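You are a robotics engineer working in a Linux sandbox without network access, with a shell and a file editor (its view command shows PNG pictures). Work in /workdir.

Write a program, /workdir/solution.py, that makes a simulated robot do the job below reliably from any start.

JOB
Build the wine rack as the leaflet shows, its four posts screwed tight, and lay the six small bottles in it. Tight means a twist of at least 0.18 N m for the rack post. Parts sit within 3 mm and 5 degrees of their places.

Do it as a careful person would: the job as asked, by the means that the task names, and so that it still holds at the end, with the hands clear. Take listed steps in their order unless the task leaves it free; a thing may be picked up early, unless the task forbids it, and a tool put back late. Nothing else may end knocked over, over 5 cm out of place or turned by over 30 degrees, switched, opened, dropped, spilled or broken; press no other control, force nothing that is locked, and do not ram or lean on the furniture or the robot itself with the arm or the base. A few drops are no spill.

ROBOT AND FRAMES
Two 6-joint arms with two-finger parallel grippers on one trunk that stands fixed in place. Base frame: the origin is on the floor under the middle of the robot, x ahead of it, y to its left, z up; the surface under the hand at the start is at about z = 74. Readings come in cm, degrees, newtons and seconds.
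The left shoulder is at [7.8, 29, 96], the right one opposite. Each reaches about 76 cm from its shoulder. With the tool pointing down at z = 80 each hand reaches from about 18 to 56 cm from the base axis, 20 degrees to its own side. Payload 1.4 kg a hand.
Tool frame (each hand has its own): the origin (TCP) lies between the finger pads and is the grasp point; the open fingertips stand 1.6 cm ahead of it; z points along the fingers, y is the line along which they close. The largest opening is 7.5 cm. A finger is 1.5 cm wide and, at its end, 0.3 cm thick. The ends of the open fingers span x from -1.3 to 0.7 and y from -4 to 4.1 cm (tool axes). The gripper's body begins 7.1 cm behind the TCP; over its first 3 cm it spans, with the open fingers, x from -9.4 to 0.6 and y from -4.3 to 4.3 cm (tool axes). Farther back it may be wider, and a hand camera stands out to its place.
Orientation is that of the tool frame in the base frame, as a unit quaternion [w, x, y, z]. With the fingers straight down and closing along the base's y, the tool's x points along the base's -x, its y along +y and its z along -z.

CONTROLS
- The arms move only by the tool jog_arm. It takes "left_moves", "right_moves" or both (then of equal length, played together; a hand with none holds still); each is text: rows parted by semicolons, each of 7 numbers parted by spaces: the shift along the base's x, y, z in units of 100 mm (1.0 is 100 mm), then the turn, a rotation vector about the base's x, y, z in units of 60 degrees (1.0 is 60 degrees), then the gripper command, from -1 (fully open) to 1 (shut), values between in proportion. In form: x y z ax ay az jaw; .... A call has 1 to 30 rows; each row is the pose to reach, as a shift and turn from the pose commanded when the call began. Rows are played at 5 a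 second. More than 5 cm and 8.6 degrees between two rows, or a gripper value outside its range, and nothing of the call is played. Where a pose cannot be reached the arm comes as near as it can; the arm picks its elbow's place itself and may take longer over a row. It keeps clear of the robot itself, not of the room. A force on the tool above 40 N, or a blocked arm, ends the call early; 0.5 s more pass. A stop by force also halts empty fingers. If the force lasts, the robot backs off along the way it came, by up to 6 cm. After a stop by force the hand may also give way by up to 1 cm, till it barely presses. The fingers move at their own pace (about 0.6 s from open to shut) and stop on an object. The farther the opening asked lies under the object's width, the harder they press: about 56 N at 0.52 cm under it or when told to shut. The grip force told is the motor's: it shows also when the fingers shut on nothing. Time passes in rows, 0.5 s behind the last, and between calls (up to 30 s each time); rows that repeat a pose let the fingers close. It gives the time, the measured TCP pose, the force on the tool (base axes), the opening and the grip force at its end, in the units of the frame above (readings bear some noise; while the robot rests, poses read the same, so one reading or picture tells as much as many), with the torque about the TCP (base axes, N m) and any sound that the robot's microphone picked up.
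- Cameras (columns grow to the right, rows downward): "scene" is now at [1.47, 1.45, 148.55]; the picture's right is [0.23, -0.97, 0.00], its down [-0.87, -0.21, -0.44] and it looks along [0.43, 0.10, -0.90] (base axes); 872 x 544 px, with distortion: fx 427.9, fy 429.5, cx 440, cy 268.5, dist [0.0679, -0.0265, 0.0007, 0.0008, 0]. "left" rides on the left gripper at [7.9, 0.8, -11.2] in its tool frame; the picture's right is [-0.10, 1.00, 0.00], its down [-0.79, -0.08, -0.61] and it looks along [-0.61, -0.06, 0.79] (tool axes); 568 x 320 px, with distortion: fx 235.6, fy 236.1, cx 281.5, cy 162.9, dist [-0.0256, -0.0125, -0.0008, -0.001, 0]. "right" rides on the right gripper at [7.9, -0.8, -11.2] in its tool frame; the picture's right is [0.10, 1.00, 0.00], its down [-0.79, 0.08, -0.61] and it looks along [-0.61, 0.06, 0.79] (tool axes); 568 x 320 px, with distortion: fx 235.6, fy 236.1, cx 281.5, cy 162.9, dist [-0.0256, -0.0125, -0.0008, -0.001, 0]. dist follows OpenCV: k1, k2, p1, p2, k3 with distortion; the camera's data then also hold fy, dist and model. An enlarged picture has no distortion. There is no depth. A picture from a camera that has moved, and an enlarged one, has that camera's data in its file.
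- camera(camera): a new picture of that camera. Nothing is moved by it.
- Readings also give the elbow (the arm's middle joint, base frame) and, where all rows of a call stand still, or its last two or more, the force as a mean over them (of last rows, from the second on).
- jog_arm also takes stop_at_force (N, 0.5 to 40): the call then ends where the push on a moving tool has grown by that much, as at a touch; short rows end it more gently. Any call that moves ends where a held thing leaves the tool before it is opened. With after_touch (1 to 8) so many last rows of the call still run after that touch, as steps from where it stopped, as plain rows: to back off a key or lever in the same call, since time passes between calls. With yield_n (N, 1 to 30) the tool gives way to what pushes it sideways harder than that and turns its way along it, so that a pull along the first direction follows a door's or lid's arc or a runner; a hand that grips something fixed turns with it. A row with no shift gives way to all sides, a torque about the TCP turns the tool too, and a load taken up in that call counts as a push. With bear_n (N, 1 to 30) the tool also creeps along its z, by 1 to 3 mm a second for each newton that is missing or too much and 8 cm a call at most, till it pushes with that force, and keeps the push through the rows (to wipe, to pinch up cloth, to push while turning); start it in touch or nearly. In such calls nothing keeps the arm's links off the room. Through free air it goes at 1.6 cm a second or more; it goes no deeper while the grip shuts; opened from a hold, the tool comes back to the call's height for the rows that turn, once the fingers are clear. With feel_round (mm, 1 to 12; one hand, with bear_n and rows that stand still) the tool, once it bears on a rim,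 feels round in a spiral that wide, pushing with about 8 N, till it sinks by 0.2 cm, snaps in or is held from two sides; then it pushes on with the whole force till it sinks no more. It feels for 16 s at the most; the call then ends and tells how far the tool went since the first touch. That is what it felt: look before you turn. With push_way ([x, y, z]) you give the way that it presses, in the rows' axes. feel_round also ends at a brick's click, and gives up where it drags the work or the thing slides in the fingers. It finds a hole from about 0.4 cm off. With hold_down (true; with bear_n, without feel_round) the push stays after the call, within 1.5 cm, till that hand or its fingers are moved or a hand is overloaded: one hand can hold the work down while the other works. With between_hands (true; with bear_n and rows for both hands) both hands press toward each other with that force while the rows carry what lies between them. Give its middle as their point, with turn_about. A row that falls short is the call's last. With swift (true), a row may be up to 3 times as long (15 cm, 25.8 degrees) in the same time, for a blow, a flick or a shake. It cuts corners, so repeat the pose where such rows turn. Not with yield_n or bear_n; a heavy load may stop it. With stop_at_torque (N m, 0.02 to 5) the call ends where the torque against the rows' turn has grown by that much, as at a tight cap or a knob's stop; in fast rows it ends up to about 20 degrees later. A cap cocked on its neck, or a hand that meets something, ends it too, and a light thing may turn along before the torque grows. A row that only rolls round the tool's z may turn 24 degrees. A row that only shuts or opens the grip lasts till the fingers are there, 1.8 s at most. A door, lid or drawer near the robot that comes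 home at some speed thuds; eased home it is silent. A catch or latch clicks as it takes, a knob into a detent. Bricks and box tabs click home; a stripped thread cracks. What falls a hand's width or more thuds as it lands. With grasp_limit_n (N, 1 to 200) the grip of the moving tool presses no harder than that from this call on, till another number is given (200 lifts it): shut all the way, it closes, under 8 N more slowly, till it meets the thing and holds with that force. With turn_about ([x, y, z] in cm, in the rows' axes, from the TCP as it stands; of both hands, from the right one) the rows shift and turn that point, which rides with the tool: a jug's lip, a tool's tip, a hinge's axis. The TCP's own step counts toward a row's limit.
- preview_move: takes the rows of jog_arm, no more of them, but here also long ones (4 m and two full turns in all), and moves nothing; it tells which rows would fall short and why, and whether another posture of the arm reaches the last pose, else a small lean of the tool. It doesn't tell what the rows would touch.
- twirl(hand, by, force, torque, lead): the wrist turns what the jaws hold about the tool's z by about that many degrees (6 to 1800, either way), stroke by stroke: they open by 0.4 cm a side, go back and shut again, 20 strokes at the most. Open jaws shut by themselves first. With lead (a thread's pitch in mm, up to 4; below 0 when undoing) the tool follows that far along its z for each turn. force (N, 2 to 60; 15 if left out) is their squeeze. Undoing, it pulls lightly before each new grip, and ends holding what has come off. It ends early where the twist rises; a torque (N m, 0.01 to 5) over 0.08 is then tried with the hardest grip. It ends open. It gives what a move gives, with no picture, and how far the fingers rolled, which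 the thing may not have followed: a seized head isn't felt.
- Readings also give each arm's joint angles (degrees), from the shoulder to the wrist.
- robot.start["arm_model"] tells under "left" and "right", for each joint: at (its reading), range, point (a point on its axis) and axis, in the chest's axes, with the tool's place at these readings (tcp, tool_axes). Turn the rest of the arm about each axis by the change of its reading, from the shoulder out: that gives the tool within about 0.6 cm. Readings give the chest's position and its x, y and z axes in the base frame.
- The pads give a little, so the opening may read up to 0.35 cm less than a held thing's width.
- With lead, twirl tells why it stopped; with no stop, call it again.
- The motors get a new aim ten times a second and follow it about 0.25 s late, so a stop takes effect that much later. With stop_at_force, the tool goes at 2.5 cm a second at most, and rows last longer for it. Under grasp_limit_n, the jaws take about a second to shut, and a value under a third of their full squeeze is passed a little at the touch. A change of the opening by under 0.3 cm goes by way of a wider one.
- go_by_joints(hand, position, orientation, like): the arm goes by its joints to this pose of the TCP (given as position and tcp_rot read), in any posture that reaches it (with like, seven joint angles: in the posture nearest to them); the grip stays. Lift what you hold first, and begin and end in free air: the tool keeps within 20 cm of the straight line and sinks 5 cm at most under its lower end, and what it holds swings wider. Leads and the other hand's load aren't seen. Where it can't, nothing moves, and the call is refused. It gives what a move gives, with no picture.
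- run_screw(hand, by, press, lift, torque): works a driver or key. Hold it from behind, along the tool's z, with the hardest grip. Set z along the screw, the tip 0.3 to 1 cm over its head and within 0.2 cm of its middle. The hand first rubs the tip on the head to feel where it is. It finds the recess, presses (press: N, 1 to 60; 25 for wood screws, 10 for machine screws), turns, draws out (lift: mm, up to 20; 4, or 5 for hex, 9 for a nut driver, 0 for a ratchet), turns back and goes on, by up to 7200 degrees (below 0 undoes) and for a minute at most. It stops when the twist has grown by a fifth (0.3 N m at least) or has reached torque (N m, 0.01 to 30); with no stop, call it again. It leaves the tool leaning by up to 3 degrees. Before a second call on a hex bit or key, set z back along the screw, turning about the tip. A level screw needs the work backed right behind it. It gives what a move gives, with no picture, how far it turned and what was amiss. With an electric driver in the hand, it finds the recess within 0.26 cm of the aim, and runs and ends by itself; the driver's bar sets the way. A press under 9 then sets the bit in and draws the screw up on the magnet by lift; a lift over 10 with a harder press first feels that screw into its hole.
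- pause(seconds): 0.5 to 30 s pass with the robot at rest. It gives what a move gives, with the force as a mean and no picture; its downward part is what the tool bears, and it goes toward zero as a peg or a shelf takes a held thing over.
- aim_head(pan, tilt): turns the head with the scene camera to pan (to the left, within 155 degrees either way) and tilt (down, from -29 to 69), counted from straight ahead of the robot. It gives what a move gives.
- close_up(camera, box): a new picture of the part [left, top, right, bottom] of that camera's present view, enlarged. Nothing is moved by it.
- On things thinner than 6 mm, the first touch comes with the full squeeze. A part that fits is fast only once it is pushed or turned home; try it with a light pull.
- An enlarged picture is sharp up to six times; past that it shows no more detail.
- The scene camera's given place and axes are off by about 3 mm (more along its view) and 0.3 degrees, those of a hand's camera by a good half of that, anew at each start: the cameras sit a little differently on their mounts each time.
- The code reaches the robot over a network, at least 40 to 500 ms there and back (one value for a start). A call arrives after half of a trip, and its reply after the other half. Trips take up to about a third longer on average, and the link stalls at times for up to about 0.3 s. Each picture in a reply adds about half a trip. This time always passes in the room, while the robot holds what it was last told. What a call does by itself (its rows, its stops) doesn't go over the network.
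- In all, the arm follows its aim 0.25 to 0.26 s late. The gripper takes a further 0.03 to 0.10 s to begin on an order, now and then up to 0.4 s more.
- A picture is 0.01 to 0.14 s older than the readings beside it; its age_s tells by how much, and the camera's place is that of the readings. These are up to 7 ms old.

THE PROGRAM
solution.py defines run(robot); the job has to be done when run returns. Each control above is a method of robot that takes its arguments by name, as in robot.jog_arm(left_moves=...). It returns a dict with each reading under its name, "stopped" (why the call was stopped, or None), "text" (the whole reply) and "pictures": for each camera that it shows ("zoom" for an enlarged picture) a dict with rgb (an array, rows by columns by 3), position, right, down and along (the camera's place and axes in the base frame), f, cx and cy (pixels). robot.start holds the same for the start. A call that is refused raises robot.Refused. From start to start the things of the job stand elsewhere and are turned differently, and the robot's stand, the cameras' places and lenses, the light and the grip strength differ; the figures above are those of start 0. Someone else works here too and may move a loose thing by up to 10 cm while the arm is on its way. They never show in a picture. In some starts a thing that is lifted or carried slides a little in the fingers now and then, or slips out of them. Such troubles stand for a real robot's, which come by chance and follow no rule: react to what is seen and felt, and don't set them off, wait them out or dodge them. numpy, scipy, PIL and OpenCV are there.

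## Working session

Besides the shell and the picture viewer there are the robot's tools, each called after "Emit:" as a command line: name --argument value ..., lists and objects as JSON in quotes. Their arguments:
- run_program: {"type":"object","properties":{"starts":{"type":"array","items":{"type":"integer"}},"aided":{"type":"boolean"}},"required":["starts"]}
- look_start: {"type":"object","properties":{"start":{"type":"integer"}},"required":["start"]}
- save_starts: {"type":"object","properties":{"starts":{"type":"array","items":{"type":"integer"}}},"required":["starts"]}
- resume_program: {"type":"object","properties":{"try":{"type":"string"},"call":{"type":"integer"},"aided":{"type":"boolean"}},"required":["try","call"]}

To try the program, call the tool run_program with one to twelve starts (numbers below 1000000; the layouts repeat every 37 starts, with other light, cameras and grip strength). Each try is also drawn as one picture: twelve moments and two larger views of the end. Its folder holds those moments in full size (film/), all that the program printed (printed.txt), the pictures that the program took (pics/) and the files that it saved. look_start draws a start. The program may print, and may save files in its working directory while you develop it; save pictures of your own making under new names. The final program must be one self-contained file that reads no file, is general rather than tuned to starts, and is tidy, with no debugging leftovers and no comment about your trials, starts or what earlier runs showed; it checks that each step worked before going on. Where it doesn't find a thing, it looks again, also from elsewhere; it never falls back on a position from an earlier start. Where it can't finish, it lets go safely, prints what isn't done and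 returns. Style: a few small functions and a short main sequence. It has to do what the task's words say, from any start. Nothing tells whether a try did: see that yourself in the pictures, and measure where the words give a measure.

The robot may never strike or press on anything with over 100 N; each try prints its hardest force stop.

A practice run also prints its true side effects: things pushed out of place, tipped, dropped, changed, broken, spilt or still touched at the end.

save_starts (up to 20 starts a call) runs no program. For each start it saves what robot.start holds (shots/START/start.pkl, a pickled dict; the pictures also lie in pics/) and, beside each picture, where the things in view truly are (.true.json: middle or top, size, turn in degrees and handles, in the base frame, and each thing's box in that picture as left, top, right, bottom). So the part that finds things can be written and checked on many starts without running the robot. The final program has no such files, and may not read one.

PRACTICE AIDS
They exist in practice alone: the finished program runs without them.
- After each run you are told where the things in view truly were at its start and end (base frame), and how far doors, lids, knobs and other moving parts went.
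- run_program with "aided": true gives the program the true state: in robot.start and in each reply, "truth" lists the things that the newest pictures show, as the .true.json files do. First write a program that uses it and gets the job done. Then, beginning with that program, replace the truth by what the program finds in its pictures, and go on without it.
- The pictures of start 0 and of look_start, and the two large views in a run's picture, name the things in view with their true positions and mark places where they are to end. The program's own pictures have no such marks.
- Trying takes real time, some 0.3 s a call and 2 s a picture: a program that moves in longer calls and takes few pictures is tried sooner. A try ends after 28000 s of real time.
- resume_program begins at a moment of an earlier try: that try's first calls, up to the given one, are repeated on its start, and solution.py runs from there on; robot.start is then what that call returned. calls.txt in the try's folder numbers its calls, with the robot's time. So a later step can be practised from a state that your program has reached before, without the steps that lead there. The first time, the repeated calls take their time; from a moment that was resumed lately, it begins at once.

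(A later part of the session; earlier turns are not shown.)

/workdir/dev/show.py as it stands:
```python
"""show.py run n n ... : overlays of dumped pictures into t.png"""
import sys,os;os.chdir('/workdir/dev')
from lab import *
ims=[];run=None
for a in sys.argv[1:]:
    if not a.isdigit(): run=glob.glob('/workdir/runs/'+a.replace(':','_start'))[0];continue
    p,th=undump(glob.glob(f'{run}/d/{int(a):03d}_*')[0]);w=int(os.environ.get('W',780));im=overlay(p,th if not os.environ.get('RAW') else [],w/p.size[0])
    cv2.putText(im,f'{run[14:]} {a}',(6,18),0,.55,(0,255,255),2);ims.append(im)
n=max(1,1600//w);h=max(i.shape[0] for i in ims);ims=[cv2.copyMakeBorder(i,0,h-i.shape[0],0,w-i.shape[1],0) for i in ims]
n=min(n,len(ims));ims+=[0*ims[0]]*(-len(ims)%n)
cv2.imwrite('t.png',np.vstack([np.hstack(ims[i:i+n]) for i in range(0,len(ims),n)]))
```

```bash
cd /workdir; cat src/f_cell.py; cat dev/lab.py; cat solution.py
```

```text
# ---------------------------------------------------------------- the cell: what is where, looking at it, and moving through it

def block(name, size, T):
    return Thing(Kind(name, size, [Slab(size, 0.05)]), T)


class Cell:
    """things holds all that has been found; those of them that are built into the rack are also in rack."""

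    def __init__(self, robot):
        self.link = Link(robot)
        self.arms = [Arm(self.link, name) for name in SIDE]
        self.things, self.rack = [], []
        self.fixed = [block('trunk', (40, 90, 30), shift(-3.5, 0, 58.5)), block('neck', (16, 16, 70), shift(0, 0, 88))]
        self.fixed += [block('shoulder', (13, 13, 12), shift(6, y, 88)) for y in (-30, 30)]
        self.head, self.head_fix, self.lens = None, np.eye(4), robot.start['pictures']['scene']['dist']

    def all(self, *kinds):
        return [t for t in self.things if t.kind in kinds]

    def loose(self, kinds=LOOSE):
        return [t for t in self.all(*kinds) if t not in self.rack and all(t is not arm.held for arm in self.arms)]

    @property
    def base(self):
        return self.rack[0]

    # -------- looking

    def head_boxes(self, points):
        u = (self.head.pixels(points) - self.head.centre) / self.head.f
        r2 = (u ** 2).sum(1, keepdims=True).clip(0, 1.5)
        u = u * (1 + self.lens[0] * r2 + self.lens[1] * r2 ** 2) * self.head.f + self.head.centre
        return u.min(0), u.max(0)

    def head_picture(self, low, high):
        """An enlarged picture from the head that holds this box of its view, with the arms masked."""
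        half = HEAD_VIEW * np.clip(((high - low) / HEAD_VIEW).max(), 0.22, 1) / 2
        middle = np.clip((low + high) / 2, half, HEAD_VIEW - half)
        picture = self.link.picture('scene', np.r_[middle - half, middle + half])
        picture.T = self.head_fix @ picture.T
        picture.hide(grid((5, 16.5), (-45, 45), 88.5))
        for arm in self.arms:
            picture.hide_balls(*arm.balls(arm.q, arm.width))
        return picture

    def close_up(self, things, margin=12):
        low, high = self.head_boxes(np.vstack([t.balls[0] for t in things]))
        return self.head_picture(low - margin, high + margin)

    def overview(self):
        """The whole table from the head, with both arms out of the way."""
        for arm in self.arms:
            self.park(arm)
        low, high = np.clip(self.head_boxes(grid((18, 84), (-78, 78), TABLE)), 0, HEAD_VIEW)
        size = HEAD_VIEW * (high[0] - low[0] + 24) / 3 / HEAD_VIEW[0]
        corners = grid(np.linspace(low[0], high[0] - size[0], 3), (high[1] - size[1], high[1] - 2 * size[1] + 10))
        return mosaic([self.head_picture(corner, corner + size) for corner in corners])

    def look(self, arm, landmarks=None):
        """Takes a picture with the hand's camera and learns from the things in it where the hand truly is."""
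        picture, T = arm.picture(), arm.T
        mount, cov = inv(picture.T) @ T, arm.pose_doubt()[1]
        landmarks = [t for t in landmarks or self.things if t is not arm.held and t.dist(T[:3, 3], 40) < 40]
        for widen in (1.5, 9):
            picture.T = inv(search(picture, landmarks, self.things, T[:3, 3], cov * widen)) @ T @ inv(mount)
            after = adjust([picture], landmarks, self.things, [([picture], T[:3, 3], cov)])[1]
            found, counts = np.array([support(picture, t, self.things) for t in landmarks]).T
            if found @ counts > 0.5 * counts.sum() + 20:
                arm.learn(picture.T @ mount, after)
                return picture, True
        picture.T = T @ inv(mount)
        return picture, False

    def track(self, picture, things, cov):
        """Fits things, as one body, to a picture. Gives the share of their edges that are found, and how many show."""
        centre, before = np.mean([t.middle for t in things], 0), [t.T for t in things]
        motion = search(picture, things, self.things, centre, cov)
        for thing in things:
            thing.T = motion @ thing.T
        adjust([picture], things, self.things, [(things, centre, cov)])
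        found, counts = np.array([support(picture, t, self.things) for t in things]).T
        share = found @ counts / max(counts.sum(), 1)
        if share < 0.5 or counts.sum() < 25:
            for thing, T in zip(things, before):
                thing.T = T
        return share, counts.sum()

    # -------- moving

    def gaps(self, centres, radii, skip=()):
        """For the table and each obstacle, how far each set of balls keeps from it."""
        low, high = centres.reshape(-1, 3).min(0) - 9, centres.reshape(-1, 3).max(0) + 9
        gaps = {None: (centres[..., 2] - TABLE - radii).min(-1)}
        for thing in self.fixed + self.things:
            reach = np.abs(thing.T[:3, :3]) @ thing.kind.size / 2
            if thing not in skip and (thing.middle + reach > low).all() and (thing.middle - reach < high).all():
                gaps[thing] = (thing.dist(centres, 9.0) - radii).min(-1)
        return gaps

    def clearance(self, arm, q):
        return np.min(list(self.gaps(*arm.balls(q, loaded=True), [arm.held]).values()), 0)

    def route(self, arm, goal):
        """Joint angles to pass through to the goal, clear of everything."""
        ends = np.array([arm.q, goal])
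        tight = self.clearance(arm, ends)
        weight = np.array([1, 1, 0.8, 0.5, 0.45, 0.3])

        def free(a, b):
            q = np.linspace(a, b, 2 + int(np.abs((b - a) * weight).sum() / 2))
            need = np.minimum(2.2, (tight - 0.3 + 0.05 * np.abs((q[:, None] - ends) * weight).sum(-1)).min(1))
            return (self.clearance(arm, q) > need).all()

        def grow(tree, target):
            near = min(tree, key=lambda path: norm((path[-1] - target) * weight))
            q = near[-1] + (target - near[-1]) * min(1, 20 / norm((target - near[-1]) * weight))
            if free(near[-1], q):
                tree.append(near + [q])
                return tree[-1]

        if free(*ends):
            return [goal]
        trees = [[ends[0]]], [[goal]]
        for k in range(1200):
            target = ends[0] + RNG.uniform() * (goal - ends[0]) + RNG.normal(size=6) * RNG.uniform(5, 20 + k / 10) - [0, 8, 4, 0, 0, 0]
            new = grow(trees[k % 2], np.clip(target, LOWEST + 6, HIGHEST - 6))
            if new:
                other = min(trees[1 - k % 2], key=lambda path: norm((path[-1] - new[-1]) * weight))
                if free(new[-1], other[-1]):
                    path = (new + other[::-1])[::1 - 2 * (k % 2)]
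                    break
        else:
            raise Trouble(f'no free way for the {arm.name} arm')
        for _ in range(25):
            i, j = np.sort(RNG.integers(len(path) - 1, size=2))
            a, b = (path[k] + RNG.uniform() * (path[k + 1] - path[k]) for k in (i, j))
            if i < j and free(a, b):
                path[i + 1:j + 1] = [a, b]
        return path[1:]

    def travel(self, arm, goal):
        for other in self.arms:
            if other is not arm and np.abs(goal - PARK).max() > 1:
                self.park(other)
        path = self.route(arm, goal)
        arm.forget_posture(norm(goal - arm.q))
        arm.follow(path)
        if np.abs(goal - arm.q).max() > 2.5:
            arm.resync()
            arm.follow([goal])

    def park(self, arm):
        if not arm.parked:
            self.travel(arm, PARK)


# ---------------------------------------------------------------- taking stock

ALL_KINDS = (BASE, LEAFLET, BOARD, *LOOSE)
LOOKOUTS = ((30, 8, 82, 82, 90, 45), (-25, 20, 70, 80, 100, -65), (5, 38, 46, 82, 80, -105))
MORE_LOOKOUTS = ((-15, 35, 47, 82, 90, 110), (-55, 10, 80, 82, 90, -70), (25, 30, 56, 82, 90, -112))


def lacking(cell):
    return [kind for kind in ALL_KINDS if len(cell.all(kind)) < kind.count]


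def look_from(cell, arm, lookouts):
    """Looks down on the table from above all things, and adds those that were hidden from the head."""
    for q in lookouts:
        cell.travel(arm, np.array(q, float))
        picture, placed = cell.look(arm)
        if placed:
            find(picture, cell.things, lacking(cell))


def get_ready(cell):
    """Clears the head's view, finds everything, and learns how the cameras and the joints err."""
    for arm in cell.arms:
        arm.resync()
        arm.push([arm.aim + [0, -12, 0, -8, 0, 0], np.r_[PARK[0], -12, 100, 70, PARK[4:]], PARK], 4)
    cell.link('aim_head', pan=0, tilt=60)
    cell.head = cell.link.picture('scene', (0, 0, *HEAD_VIEW))
    view = cell.overview()
    find(view, cell.things, ALL_KINDS)
    parts, given = cell.all(BASE, *LOOSE), view.T
    adjust([view], parts, cell.things, [([view], view.eye, spread([0.02, 0.02, 0.4], [0.3, 0.3, 0.01]))]
           + [([t], t.middle, sliding(1, 2)) for t in parts], (3, 2, 1.5, 1.2))
    for thing in cell.all(BOARD, LEAFLET):
        refine(view, thing, cell.things, sliding(0.5, 1))
    cell.head_fix = view.T @ inv(given)
    cell.head.T = cell.head_fix @ cell.head.T
    for arm in cell.arms:
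        look_from(cell, arm, LOOKOUTS)
        if lacking(cell):
            look_from(cell, arm, MORE_LOOKOUTS)
    if not cell.all(BASE):
        raise Trouble('the base was not found')
    cell.rack = cell.all(BASE)
"""development support: the library plus logging, picture dumps and snapshots (none of it goes into the final program)"""
import os
for _k in ('OMP_NUM_THREADS','OPENBLAS_NUM_THREADS'): os.environ[_k]='1'
import glob,pickle,time,copy,traceback,sys
for _f in sorted(glob.glob('/workdir/src/[a-z]_*.py')): exec(compile(open(_f).read(),_f,'exec'))
cv2.setNumThreads(0)
np.set_printoptions(precision=2,suppress=True,linewidth=200)
KINDS={'slate base':BASE,'cross tie':TIE,'rack post':POST,'small merlot bottle':BOTTLE,'neck rail':NECK_RAIL,'bottle rail':BOTTLE_RAIL}
ALLKINDS={k.name:k for k in ALL_KINDS}
CELL=[];_log=[]
def log(*a):
    if not _log: _log.append(open('log.txt','w',buffering=1))
    print(f"{CELL[0].link.now['t']:7.1f}" if CELL else '',*a,file=_log[0])
def from_truth(truth):
    return [Thing(KINDS[t['name']],shift(*t['centre'][:2],t['foot_top_z'][0])@turn('z',t['yaw'])) for t in truth if t['tilt']<45]
def overlay(pic,things,k=1.5):
    im=cv2.resize(pic.rgb[...,::-1],None,fx=k,fy=k,interpolation=cv2.INTER_CUBIC)
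    for c in cv2.findContours(pic.hidden,cv2.RETR_LIST,cv2.CHAIN_APPROX_NONE)[0]: cv2.polylines(im,[(c*k).astype(np.int32)],True,(255,128,0),1)
    for t in things:
        for p in (pic.project(t.T,*t.edges(pic.eye,things))[1]+.5)*k-.5: cv2.circle(im,tuple(np.round(p*8).astype(int)),7,(0,255,0),-1,cv2.LINE_AA,3)
    return im
def pack(things): return [(t.kind.name,t.T) for t in things]
def unpack(L): return [Thing(ALLKINDS[k],T) for k,T in L]
_n=[0]
def dump(pic,things,tag):
    """stores the picture and the model for later drawing (show.py)"""
    _n[0]+=1;os.makedirs('d',exist_ok=True)
    pickle.dump((cv2.imencode('.jpg',pic.rgb,[1,95])[1],pic.T,pic.f,pic.centre,np.packbits(pic.hidden),pack(things)),open(f'd/{_n[0]:03d}_{tag}.pkl','wb'));return _n[0]
def undump(f):
    j,T,fo,c,h,L=pickle.load(open(f,'rb'));p=Picture(cv2.imdecode(j,1),T,fo,c);p.hidden=np.unpackbits(h)[:p.hidden.size].reshape(p.hidden.shape);return p,unpack(L)
def tw(A,B): return between(A,B)/TWIST_UNITS
def nm(t): return f'{t.kind.name}({t.middle[0]:.0f},{t.middle[1]:.0f},{t.middle[2]:.1f})' if t else 'table'
def snapshot(c):
    ix=lambda t:c.things.index(t) if t in c.things else None
    return copy.deepcopy(dict(things=pack(c.things),rack=[ix(t) for t in c.rack],head_fix=c.head_fix,head=c.head and (c.head.T,c.head.f,c.head.centre),lens=c.lens,
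        arms=[{**{k:v for k,v in a.__dict__.items() if k not in('link','held')},'held':ix(a.held)} for a in c.arms]))
def revive(robot,s):
    class R: start={**robot.start,'pictures':{'scene':{'dist':s['lens']}}}
    c=Cell(R);c.link.robot=robot;c.things=unpack(s['things']);c.rack=[c.things[i] for i in s['rack']];c.head_fix=s['head_fix'];c.head=Picture(np.zeros((544,872,3),np.uint8),*s['head'])
    for a,d in zip(c.arms,s['arms']): a.__dict__.update(copy.deepcopy(d));a.held=None if d['held'] is None else c.things[d['held']]
    return c
def states(folder):
    out=[];f=open(f'/workdir/runs/{folder}/states.pkl','rb')
    try:
        while 1: out.append(pickle.load(f))
    except Exception: return out
def restore(robot,folder):
    t,s,now=min(states(folder),key=lambda e:abs(e[0]-robot.start['t']));print('restored',t,robot.start['t']);return revive(robot,s)
def offline(folder,t=1e9):
    t,s,now=min(states(folder),key=lambda e:abs(e[0]-t))
    class R: start=now
    return revive(R,s)
def keep():
    c=CELL[0];pickle.dump((c.link.now['t'],snapshot(c),{k:v for k,v in c.link.now.items() if k not in('pictures','arm_model','text')}),open('states.pkl','ab'))
_call=Link.__call__;NCALL=[0]
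def _logged(self,control,**kw):
    keep();NCALL[0]+=1
    r=_call(self,control,**kw)
    odd=[l for l in r['text'].split('\n') if l and not l.startswith(('t:','left_','right_','chest','head','truth')) and 'joints allow' not in l]
    if odd and control not in('close_up','camera'): log('   >>',NCALL[0],control,odd)
    return r
Link.__call__=_logged
_init=Cell.__init__
def _made(self,robot): _init(self,robot);CELL[:]=[self]
Cell.__init__=_made
def wrap(owner,name):
    def deco(f):
        old=owner[name] if isinstance(owner,dict) else getattr(owner,name)
        new=lambda *a,**k:f(old,*a,**k)
        owner.__setitem__(name,new) if isinstance(owner,dict) else setattr(owner,name,new)
    return deco
G=globals()
@wrap(Cell,'look')
def _(old,c,arm,*a,**k):
    T=arm.T;p,ok=old(c,arm,*a,**k);s=np.array([support(p,t,c.things) for t in c.things if t is not arm.held and norm(t.middle-T[:3,3])<45]).reshape(-1,2)
    log(' look',arm.name[0],dump(p,c.things,'look'),'ok' if ok else 'FAILED','moved',tw(T,arm.T),'off',arm.offset,arm.errors[12:],f'sup {s[:,0]@s[:,1]/max(1,s[:,1].sum()):.2f} {s[:,1].sum():.0f}');return p,ok
@wrap(Cell,'track')
def _(old,c,p,things,*a,**k):
    T=things[0].T;r=old(c,p,things,*a,**k);log('  track',dump(p,c.things,'track'),nm(things[0]),len(things),tw(T,things[0].T),f'{r[0]:.2f} {r[1]:.0f}');return r
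@wrap(G,'find')
def _(old,p,known,kinds):
    n=len(known);t=time.process_time();old(p,known,kinds)
    if kinds: log(' find',dump(p,known,'find'),f'{time.process_time()-t:.1f}s',[f'{nm(t)} {t.merit:.2f}' for t in known[n:]],'lacking',[k.name for k in ALL_KINDS if sum(t.kind is k for t in known)<k.count])
@wrap(Arm,'follow')
def _(old,arm,path,*a,**k):
    old(arm,path,*a,**k);T=shift(*arm.errors[12:])@forward(arm.side,path[-1]);log('   move',arm.name[0],len(path),arm.T[:3,3],'err',tw(T,arm.T),'dq',arm.q-path[-1],'sag',arm.sag,'lag',arm.lag)
@wrap(Arm,'resync')
def _(old,arm): log('   resync',arm.name,arm.aim-arm.reading);old(arm)
if os.path.exists('/workdir/dev/hooks.py'): exec(compile(open('/workdir/dev/hooks.py').read(),'hooks','exec'))
import sys;sys.path.insert(0,'/workdir/dev')
import lab
from lab import *
def run(robot):
    c=Cell(robot);t0=time.time()
    try: get_ready(c)
    except Exception: print(traceback.format_exc())
    keep();print([k.name for k in lacking(c)],round(time.time()-t0),round(time.process_time()))
```

```bash
cd /workdir; cat dev/show.py dev/ev.py; ls runs | tail -20; ls runs/018_start3 runs/018_start3/d; nproc; free -g
```

```text
"""show.py run n n ... : overlays of dumped pictures into t.png"""
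import sys,os;os.chdir('/workdir/dev')
from lab import *
ims=[];run=None
for a in sys.argv[1:]:
    if not a.isdigit(): run=glob.glob('/workdir/runs/'+a.replace(':','_start'))[0];continue
    p,th=undump(glob.glob(f'{run}/d/{int(a):03d}_*')[0]);w=int(os.environ.get('W',780));im=overlay(p,th if not os.environ.get('RAW') else [],w/p.size[0])
    cv2.putText(im,f'{run[14:]} {a}',(6,18),0,.55,(0,255,255),2);ims.append(im)
n=max(1,1600//w);h=max(i.shape[0] for i in ims);ims=[cv2.copyMakeBorder(i,0,h-i.shape[0],0,w-i.shape[1],0) for i in ims]
n=min(n,len(ims));ims+=[0*ims[0]]*(-len(ims)%n)
cv2.imwrite('t.png',np.vstack([np.hstack(ims[i:i+n]) for i in range(0,len(ims),n)]))
from lab import *
for f in sorted(glob.glob(f'/workdir/runs/{sys.argv[1]}_*')):
    f=os.path.basename(f);S=states(f);c=offline(f);U={(t['name'],tuple(t['centre'])):t for e in S for t in e[2].get('truth',[])};left=list(U.values());A=[];B=[];N=[];odd=[]
    for t in c.all(BASE,*LOOSE):
        k=[r for r in left if KINDS[r['name']] is t.kind];d=[norm(t.middle-r['centre']) for r in k]
        if d and min(d)<3: r=k[np.argmin(d)];left.remove(r);A.append(t.middle);B.append(r['centre']);N.append(t)
        else: odd.append(nm(t))
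    A,B=np.array(A),np.array(B);M=cv2.estimateAffinePartial2D(A[:,:2].copy(),B[:,:2].copy(),ransacReprojThreshold=.4)[0];e=np.c_[A[:,:2]@M[:,:2].T+M[:,2],A[:,2]]-B
    print(f,'scale %.4f'%norm(M[0,:2]),'shift',np.median(A-B,0),'med %.2f'%np.median(norm(e,axis=1)),[(nm(t),str(v)) for t,v in zip(N,e) if norm(v)>.45],'extra',odd,'miss',[(r['name'],r['centre']) for r in left])
017_start25
017_start26
017_start28
017_start3
017_start31
017_start4
017_start7
017_start9
018_start0
018_start1
018_start12
018_start13
018_start14
018_start25
018_start26
018_start28
018_start3
018_start31
018_start6
018_start9
runs/018_start3:
calls.txt
d
film
film.png
log.txt
pics
printed.txt
solution.py
states.pkl

runs/018_start3/d:
001_find.pkl
002_look.pkl
003_find.pkl
004_look.pkl
005_find.pkl
006_look.pkl
007_find.pkl
008_look.pkl
009_look.pkl
010_look.pkl
2
               total        used        free      shared  buff/cache   available
Mem:               3           0           3           0           0           3
Swap:              0           0           0
```

View /workdir/start0/pics/000_scene.png

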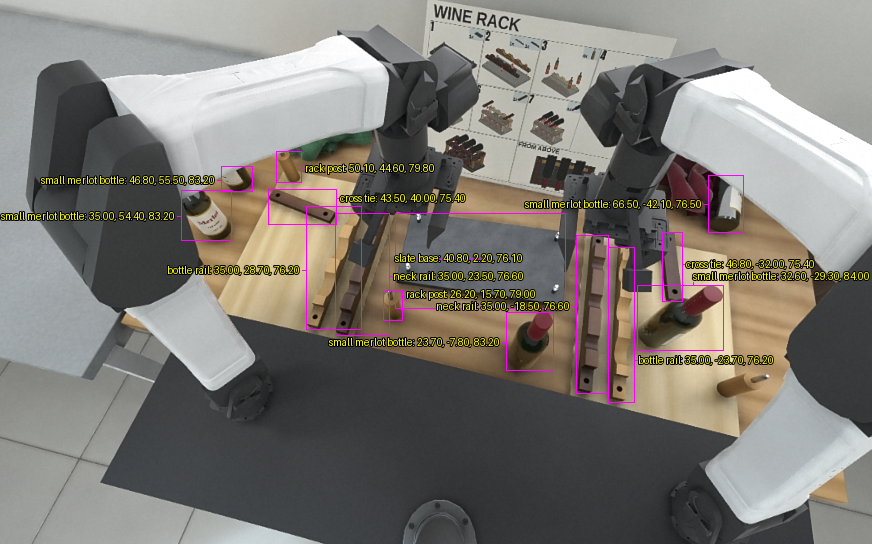

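View /workdir/dev/lay0.png

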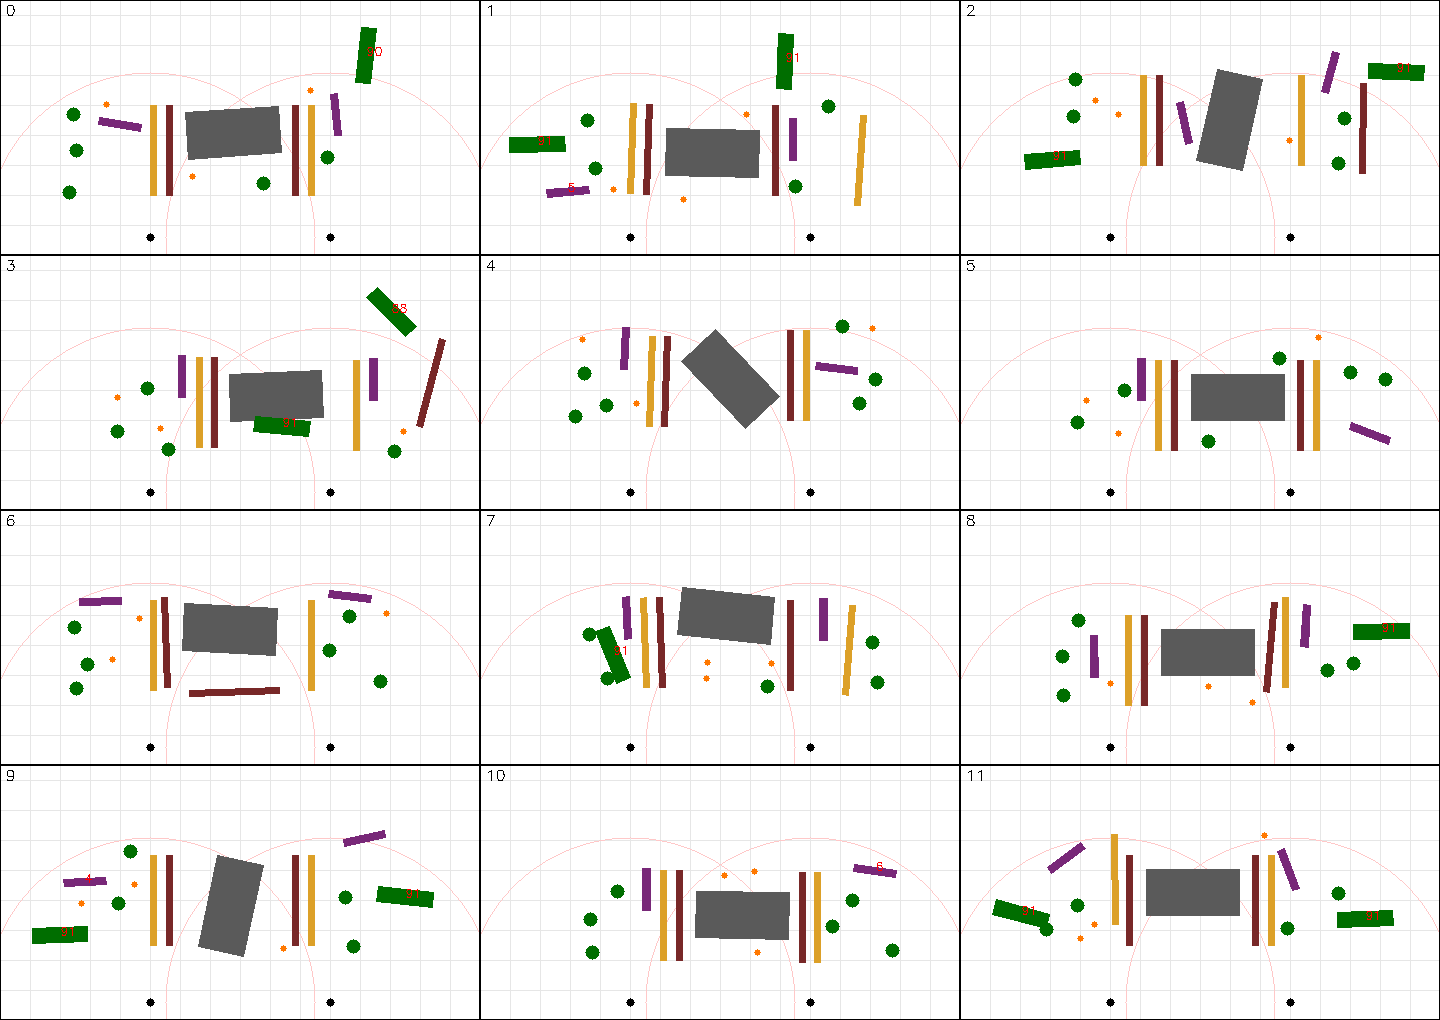

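View /workdir/dev/lay1.png

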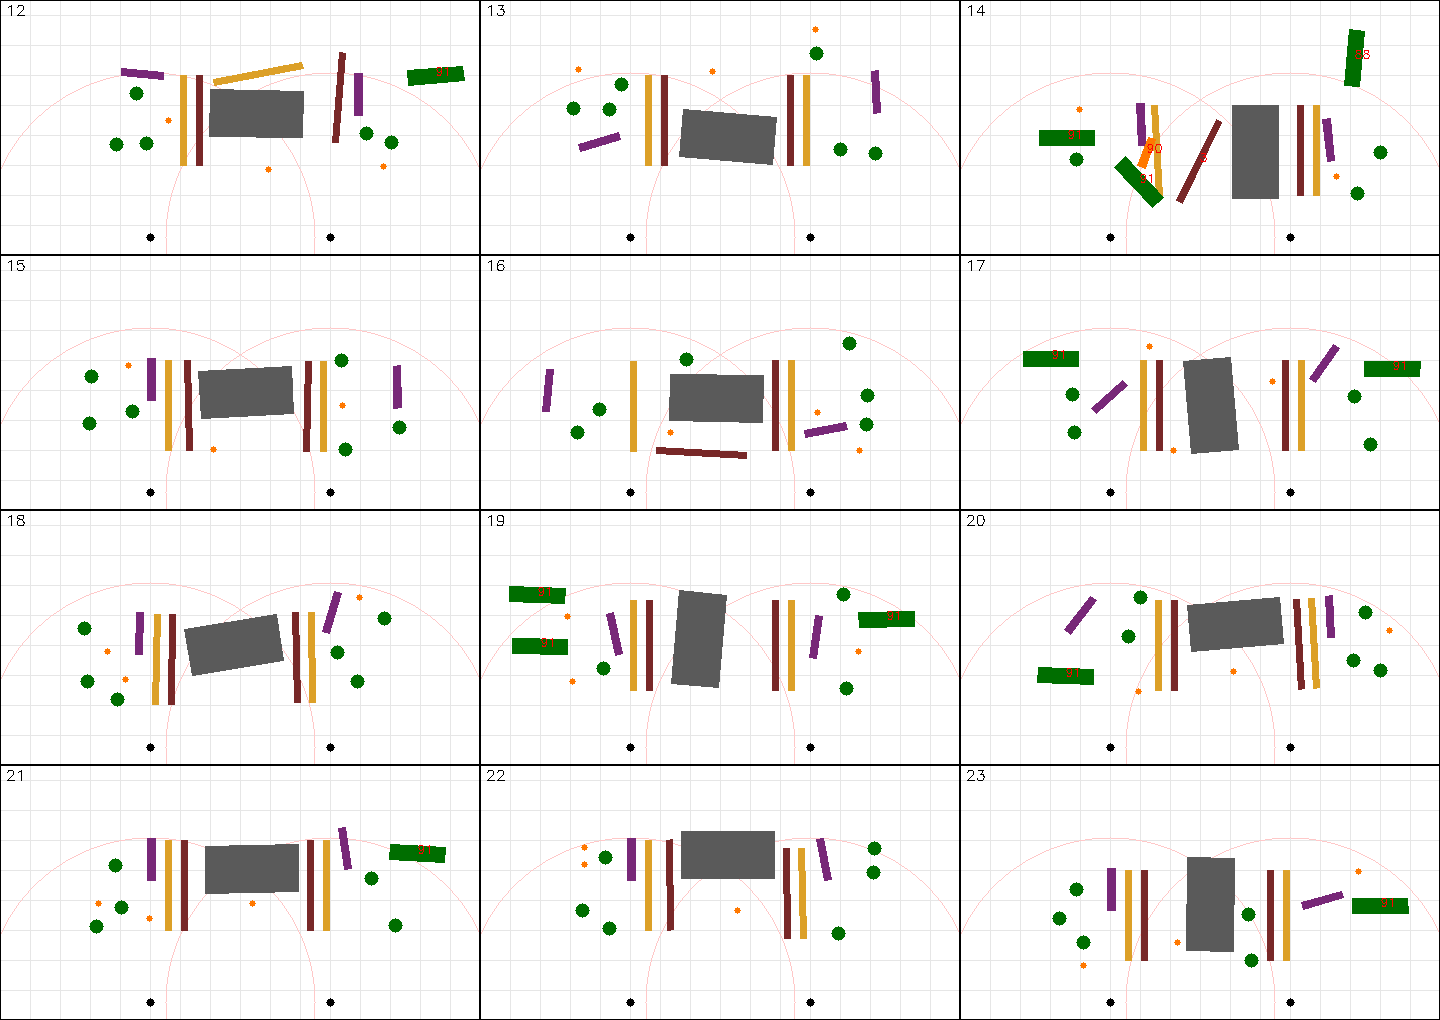

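View /workdir/dev/lay2.png

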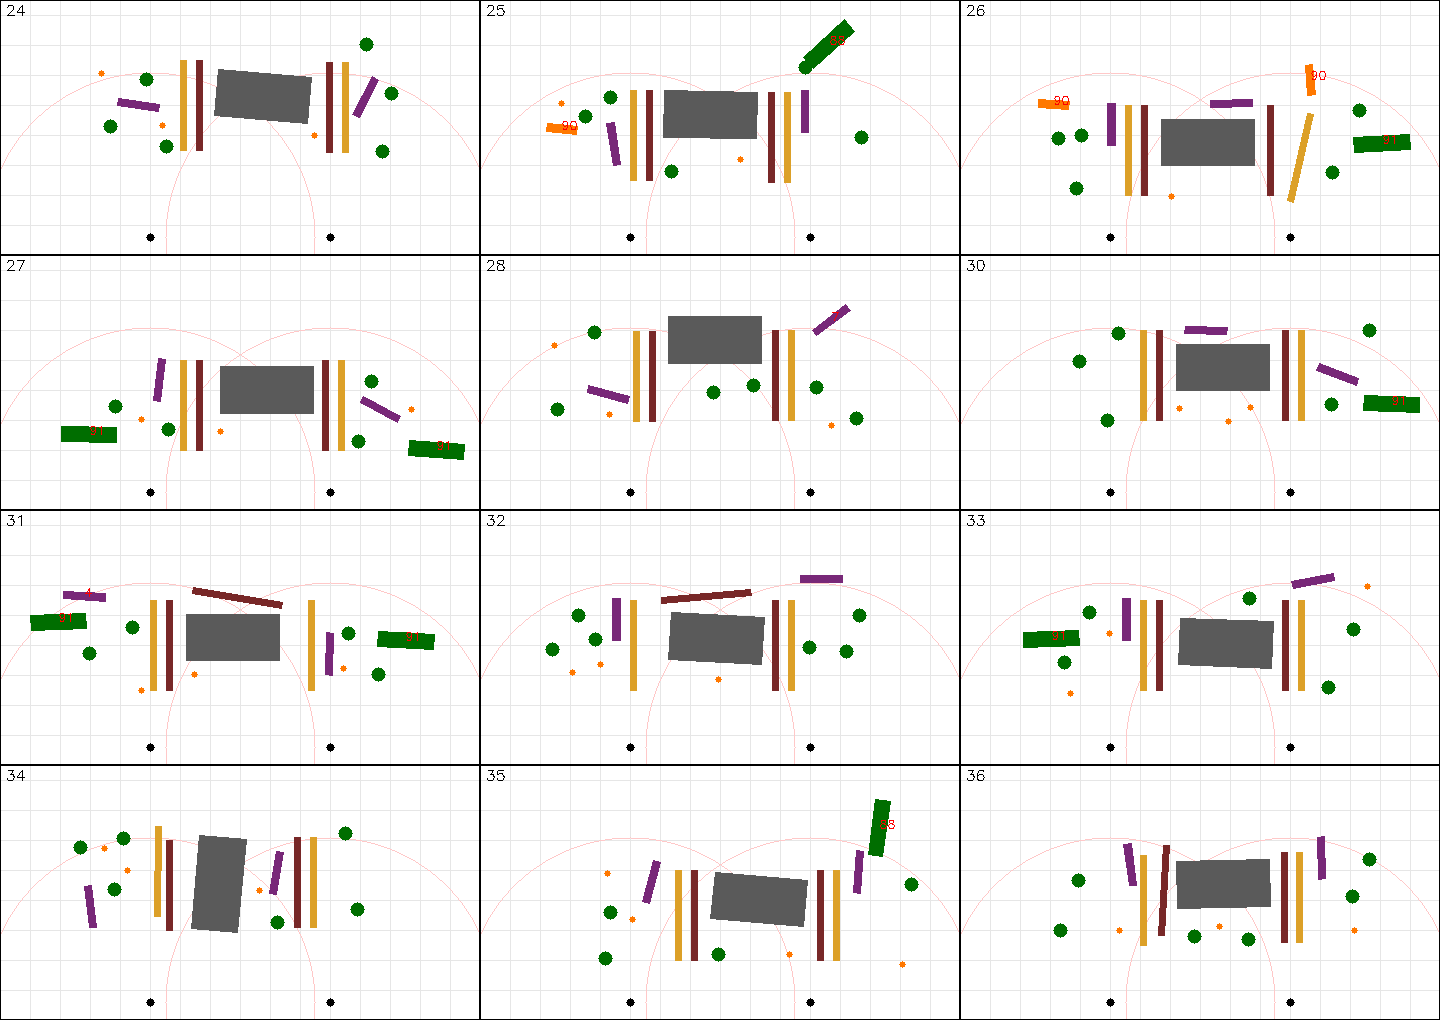

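```bash
cd /workdir; cat runs/018_start3/log.txt | cut -c1-260; cat runs/018_start3/calls.txt | head -60 | cut -c1-150; cd dev; W=1500 RAW=1 python show.py 018:13 1
```

```text
    0.0    resync left [0. 0. 0. 0. 0. 0.]
    5.7    resync right [0.  0.  0.  0.1 0.  0. ]
   13.5  find 1 6.3s ['base(38,-12,76.1) 0.92', 'leaflet(69,-19,94.8) 0.68', 'board(36,20,74.4) 0.70', 'board(35,-44,74.4) 0.64', 'bottle(28,-13,76.5) 0.89', 'bottle(41,31,84.0) 0.89', 'bottle(26,41,83.2) 0.85', 'bottle(19,-51,84.0) 0.80', 'bottle(66,-50,76.5)
   30.3    move l 1 [ 30.53  11.99 103.79] err [-0.27 -0.1  -0.12  0.01  0.8  -0.25] dq [ 0.2  0.2  0.1  0.4 -0.4  0. ] sag [-0.1  -0.1  -0.05 -0.2   0.2   0.  ] lag [0.4  1.15 0.98 0.9  0.8  0.9 ]
   30.3  look l 2 ok moved [ 0.13  1.62 -0.3   1.95  3.4  -2.01] off [-2.05  1.79 -0.67  2.84 -0.33 -4.05] [0.29 0.16 0.25] sup 0.80 1459
   30.3  find 3 0.8s [] lacking ['post']
   35.8    move l 1 [ 37.14  52.24 104.15] err [-0.45 -0.03  0.15  0.17  0.3   0.68] dq [-0.11 -0.55  0.44  0.39  0.38  0.52] sag [-0.04  0.17 -0.27 -0.4   0.01 -0.26] lag [0.37 1.29 1.09 1.   0.71 1.03]
   35.8  look l 4 ok moved [ 1.02 -1.57  0.03 -1.21 -0.1  -0.17] off [ 0.16  0.19  0.91  3.56 -1.13 -1.77] [1.41 0.49 0.2 ] sup 0.77 469
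   35.8  find 5 0.7s [] lacking ['post']
   40.4    move l 1 [ 56.6   27.36 102.22] err [ 0.23 -0.14  0.2   0.39 -1.01 -0.1 ] dq [ 0.32 -0.51  0.72 -1.19  0.52  0.1 ] sag [-0.21  0.43 -0.63  0.1  -0.25 -0.31] lag [0.3  1.41 1.26 1.25 0.85 1.05]
   40.4  look l 6 ok moved [-0.1   0.23  0.02  0.35  0.03  0.11] off [-0.23  0.2   0.68  3.61 -0.46 -2.13] [1.35 0.48 0.13] sup 0.79 924
   40.4  find 7 0.5s ['post(51,-36,76.1) 0.61'] lacking []
   51.3    move l 1 [-10.71  56.11 105.4 ] err [-0.14  0.04 -0.18 -0.31 -0.53 -0.2 ] dq [-0.3   0.67 -0.38  0.26 -0.37 -0.42] sag [-0.05  0.1  -0.44 -0.03 -0.06 -0.1 ] lag [0.23 1.57 1.34 1.31 0.95 1.15]
   58.9    move r 1 [ 30.38 -12.27 103.21] err [-0.43 -0.18 -0.71 -0.88  1.92  0.02] dq [ 0.   0.6  1.   0.5 -0.2  0. ] sag [ 0.   -0.3  -0.5  -0.25  0.1   0.  ] lag [0.45 1.05 0.75 0.88 0.85 0.9 ]
   58.9  look r 8 ok moved [-0.04 -0.31 -0.13 -3.72  0.99  0.78] off [ 0.96  1.69 -1.26  2.32  2.71 -0.04] [0.15 0.15 0.25] sup 0.87 1583
   63.9    move r 1 [ 37.09 -51.97 104.26] err [-0.35 -0.    0.25 -0.07 -0.36 -0.51] dq [-0.26 -0.84  0.56 -0.02 -0.04  0.26] sag [ 0.13  0.12 -0.78 -0.24  0.12 -0.13] lag [0.39 1.27 0.9  0.88 0.86 0.97]
   63.9  look r 9 ok moved [-0.15  1.12 -0.11  0.94  0.47  0.21] off [1.29 0.26 0.36 2.94 2.04 0.22] [0.65 0.51 0.14] sup 0.76 1045
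   67.8    move r 1 [ 55.8  -26.33 102.37] err [ 0.2   0.17  0.42 -0.43 -1.06  0.48] dq [ 0.34 -0.42  0.03 -0.58  0.47 -0.27] sag [-0.04  0.33 -0.79  0.05 -0.12  0.01] lag [0.3  1.37 0.91 1.03 0.98 0.89]
   67.8  look r 10 ok moved [ 0.1  -0.6  -0.02 -0.11 -0.29 -0.2 ] off [ 0.31  0.38 -0.04  2.73  2.24 -0.53] [0.58 0.59 0.04] sup 0.73 731
1 0.9 s go_by_joints
2 5.7 s jog_arm
3 6.6 s go_by_joints
4 12.3 s jog_arm
5 13.5 s aim_head
6 13.7 s close_up
7 14.1 s close_up
8 14.3 s close_up
9 14.6 s close_up
10 14.9 s close_up
11 15.2 s close_up
12 15.5 s close_up
13 29.4 s jog_arm
14 30.3 s jog_arm
15 30.4 s close_up
16 35.8 s jog_arm
17 36.0 s close_up
18 40.4 s jog_arm
19 40.5 s close_up
20 47.9 s jog_arm
21 51.3 s jog_arm
22 58.0 s jog_arm
23 58.9 s jog_arm
24 59.1 s close_up
25 63.9 s jog_arm
26 64.0 s close_up
27 67.8 s jog_arm
28 68.0 s close_up
```

```bash
cd /workdir/dev; W=790 RAW=1 python show.py 018:13 1 018:12 1 018:14 1 018:25 1 018:6 1 018:28 1
```

```text
(no output)
```

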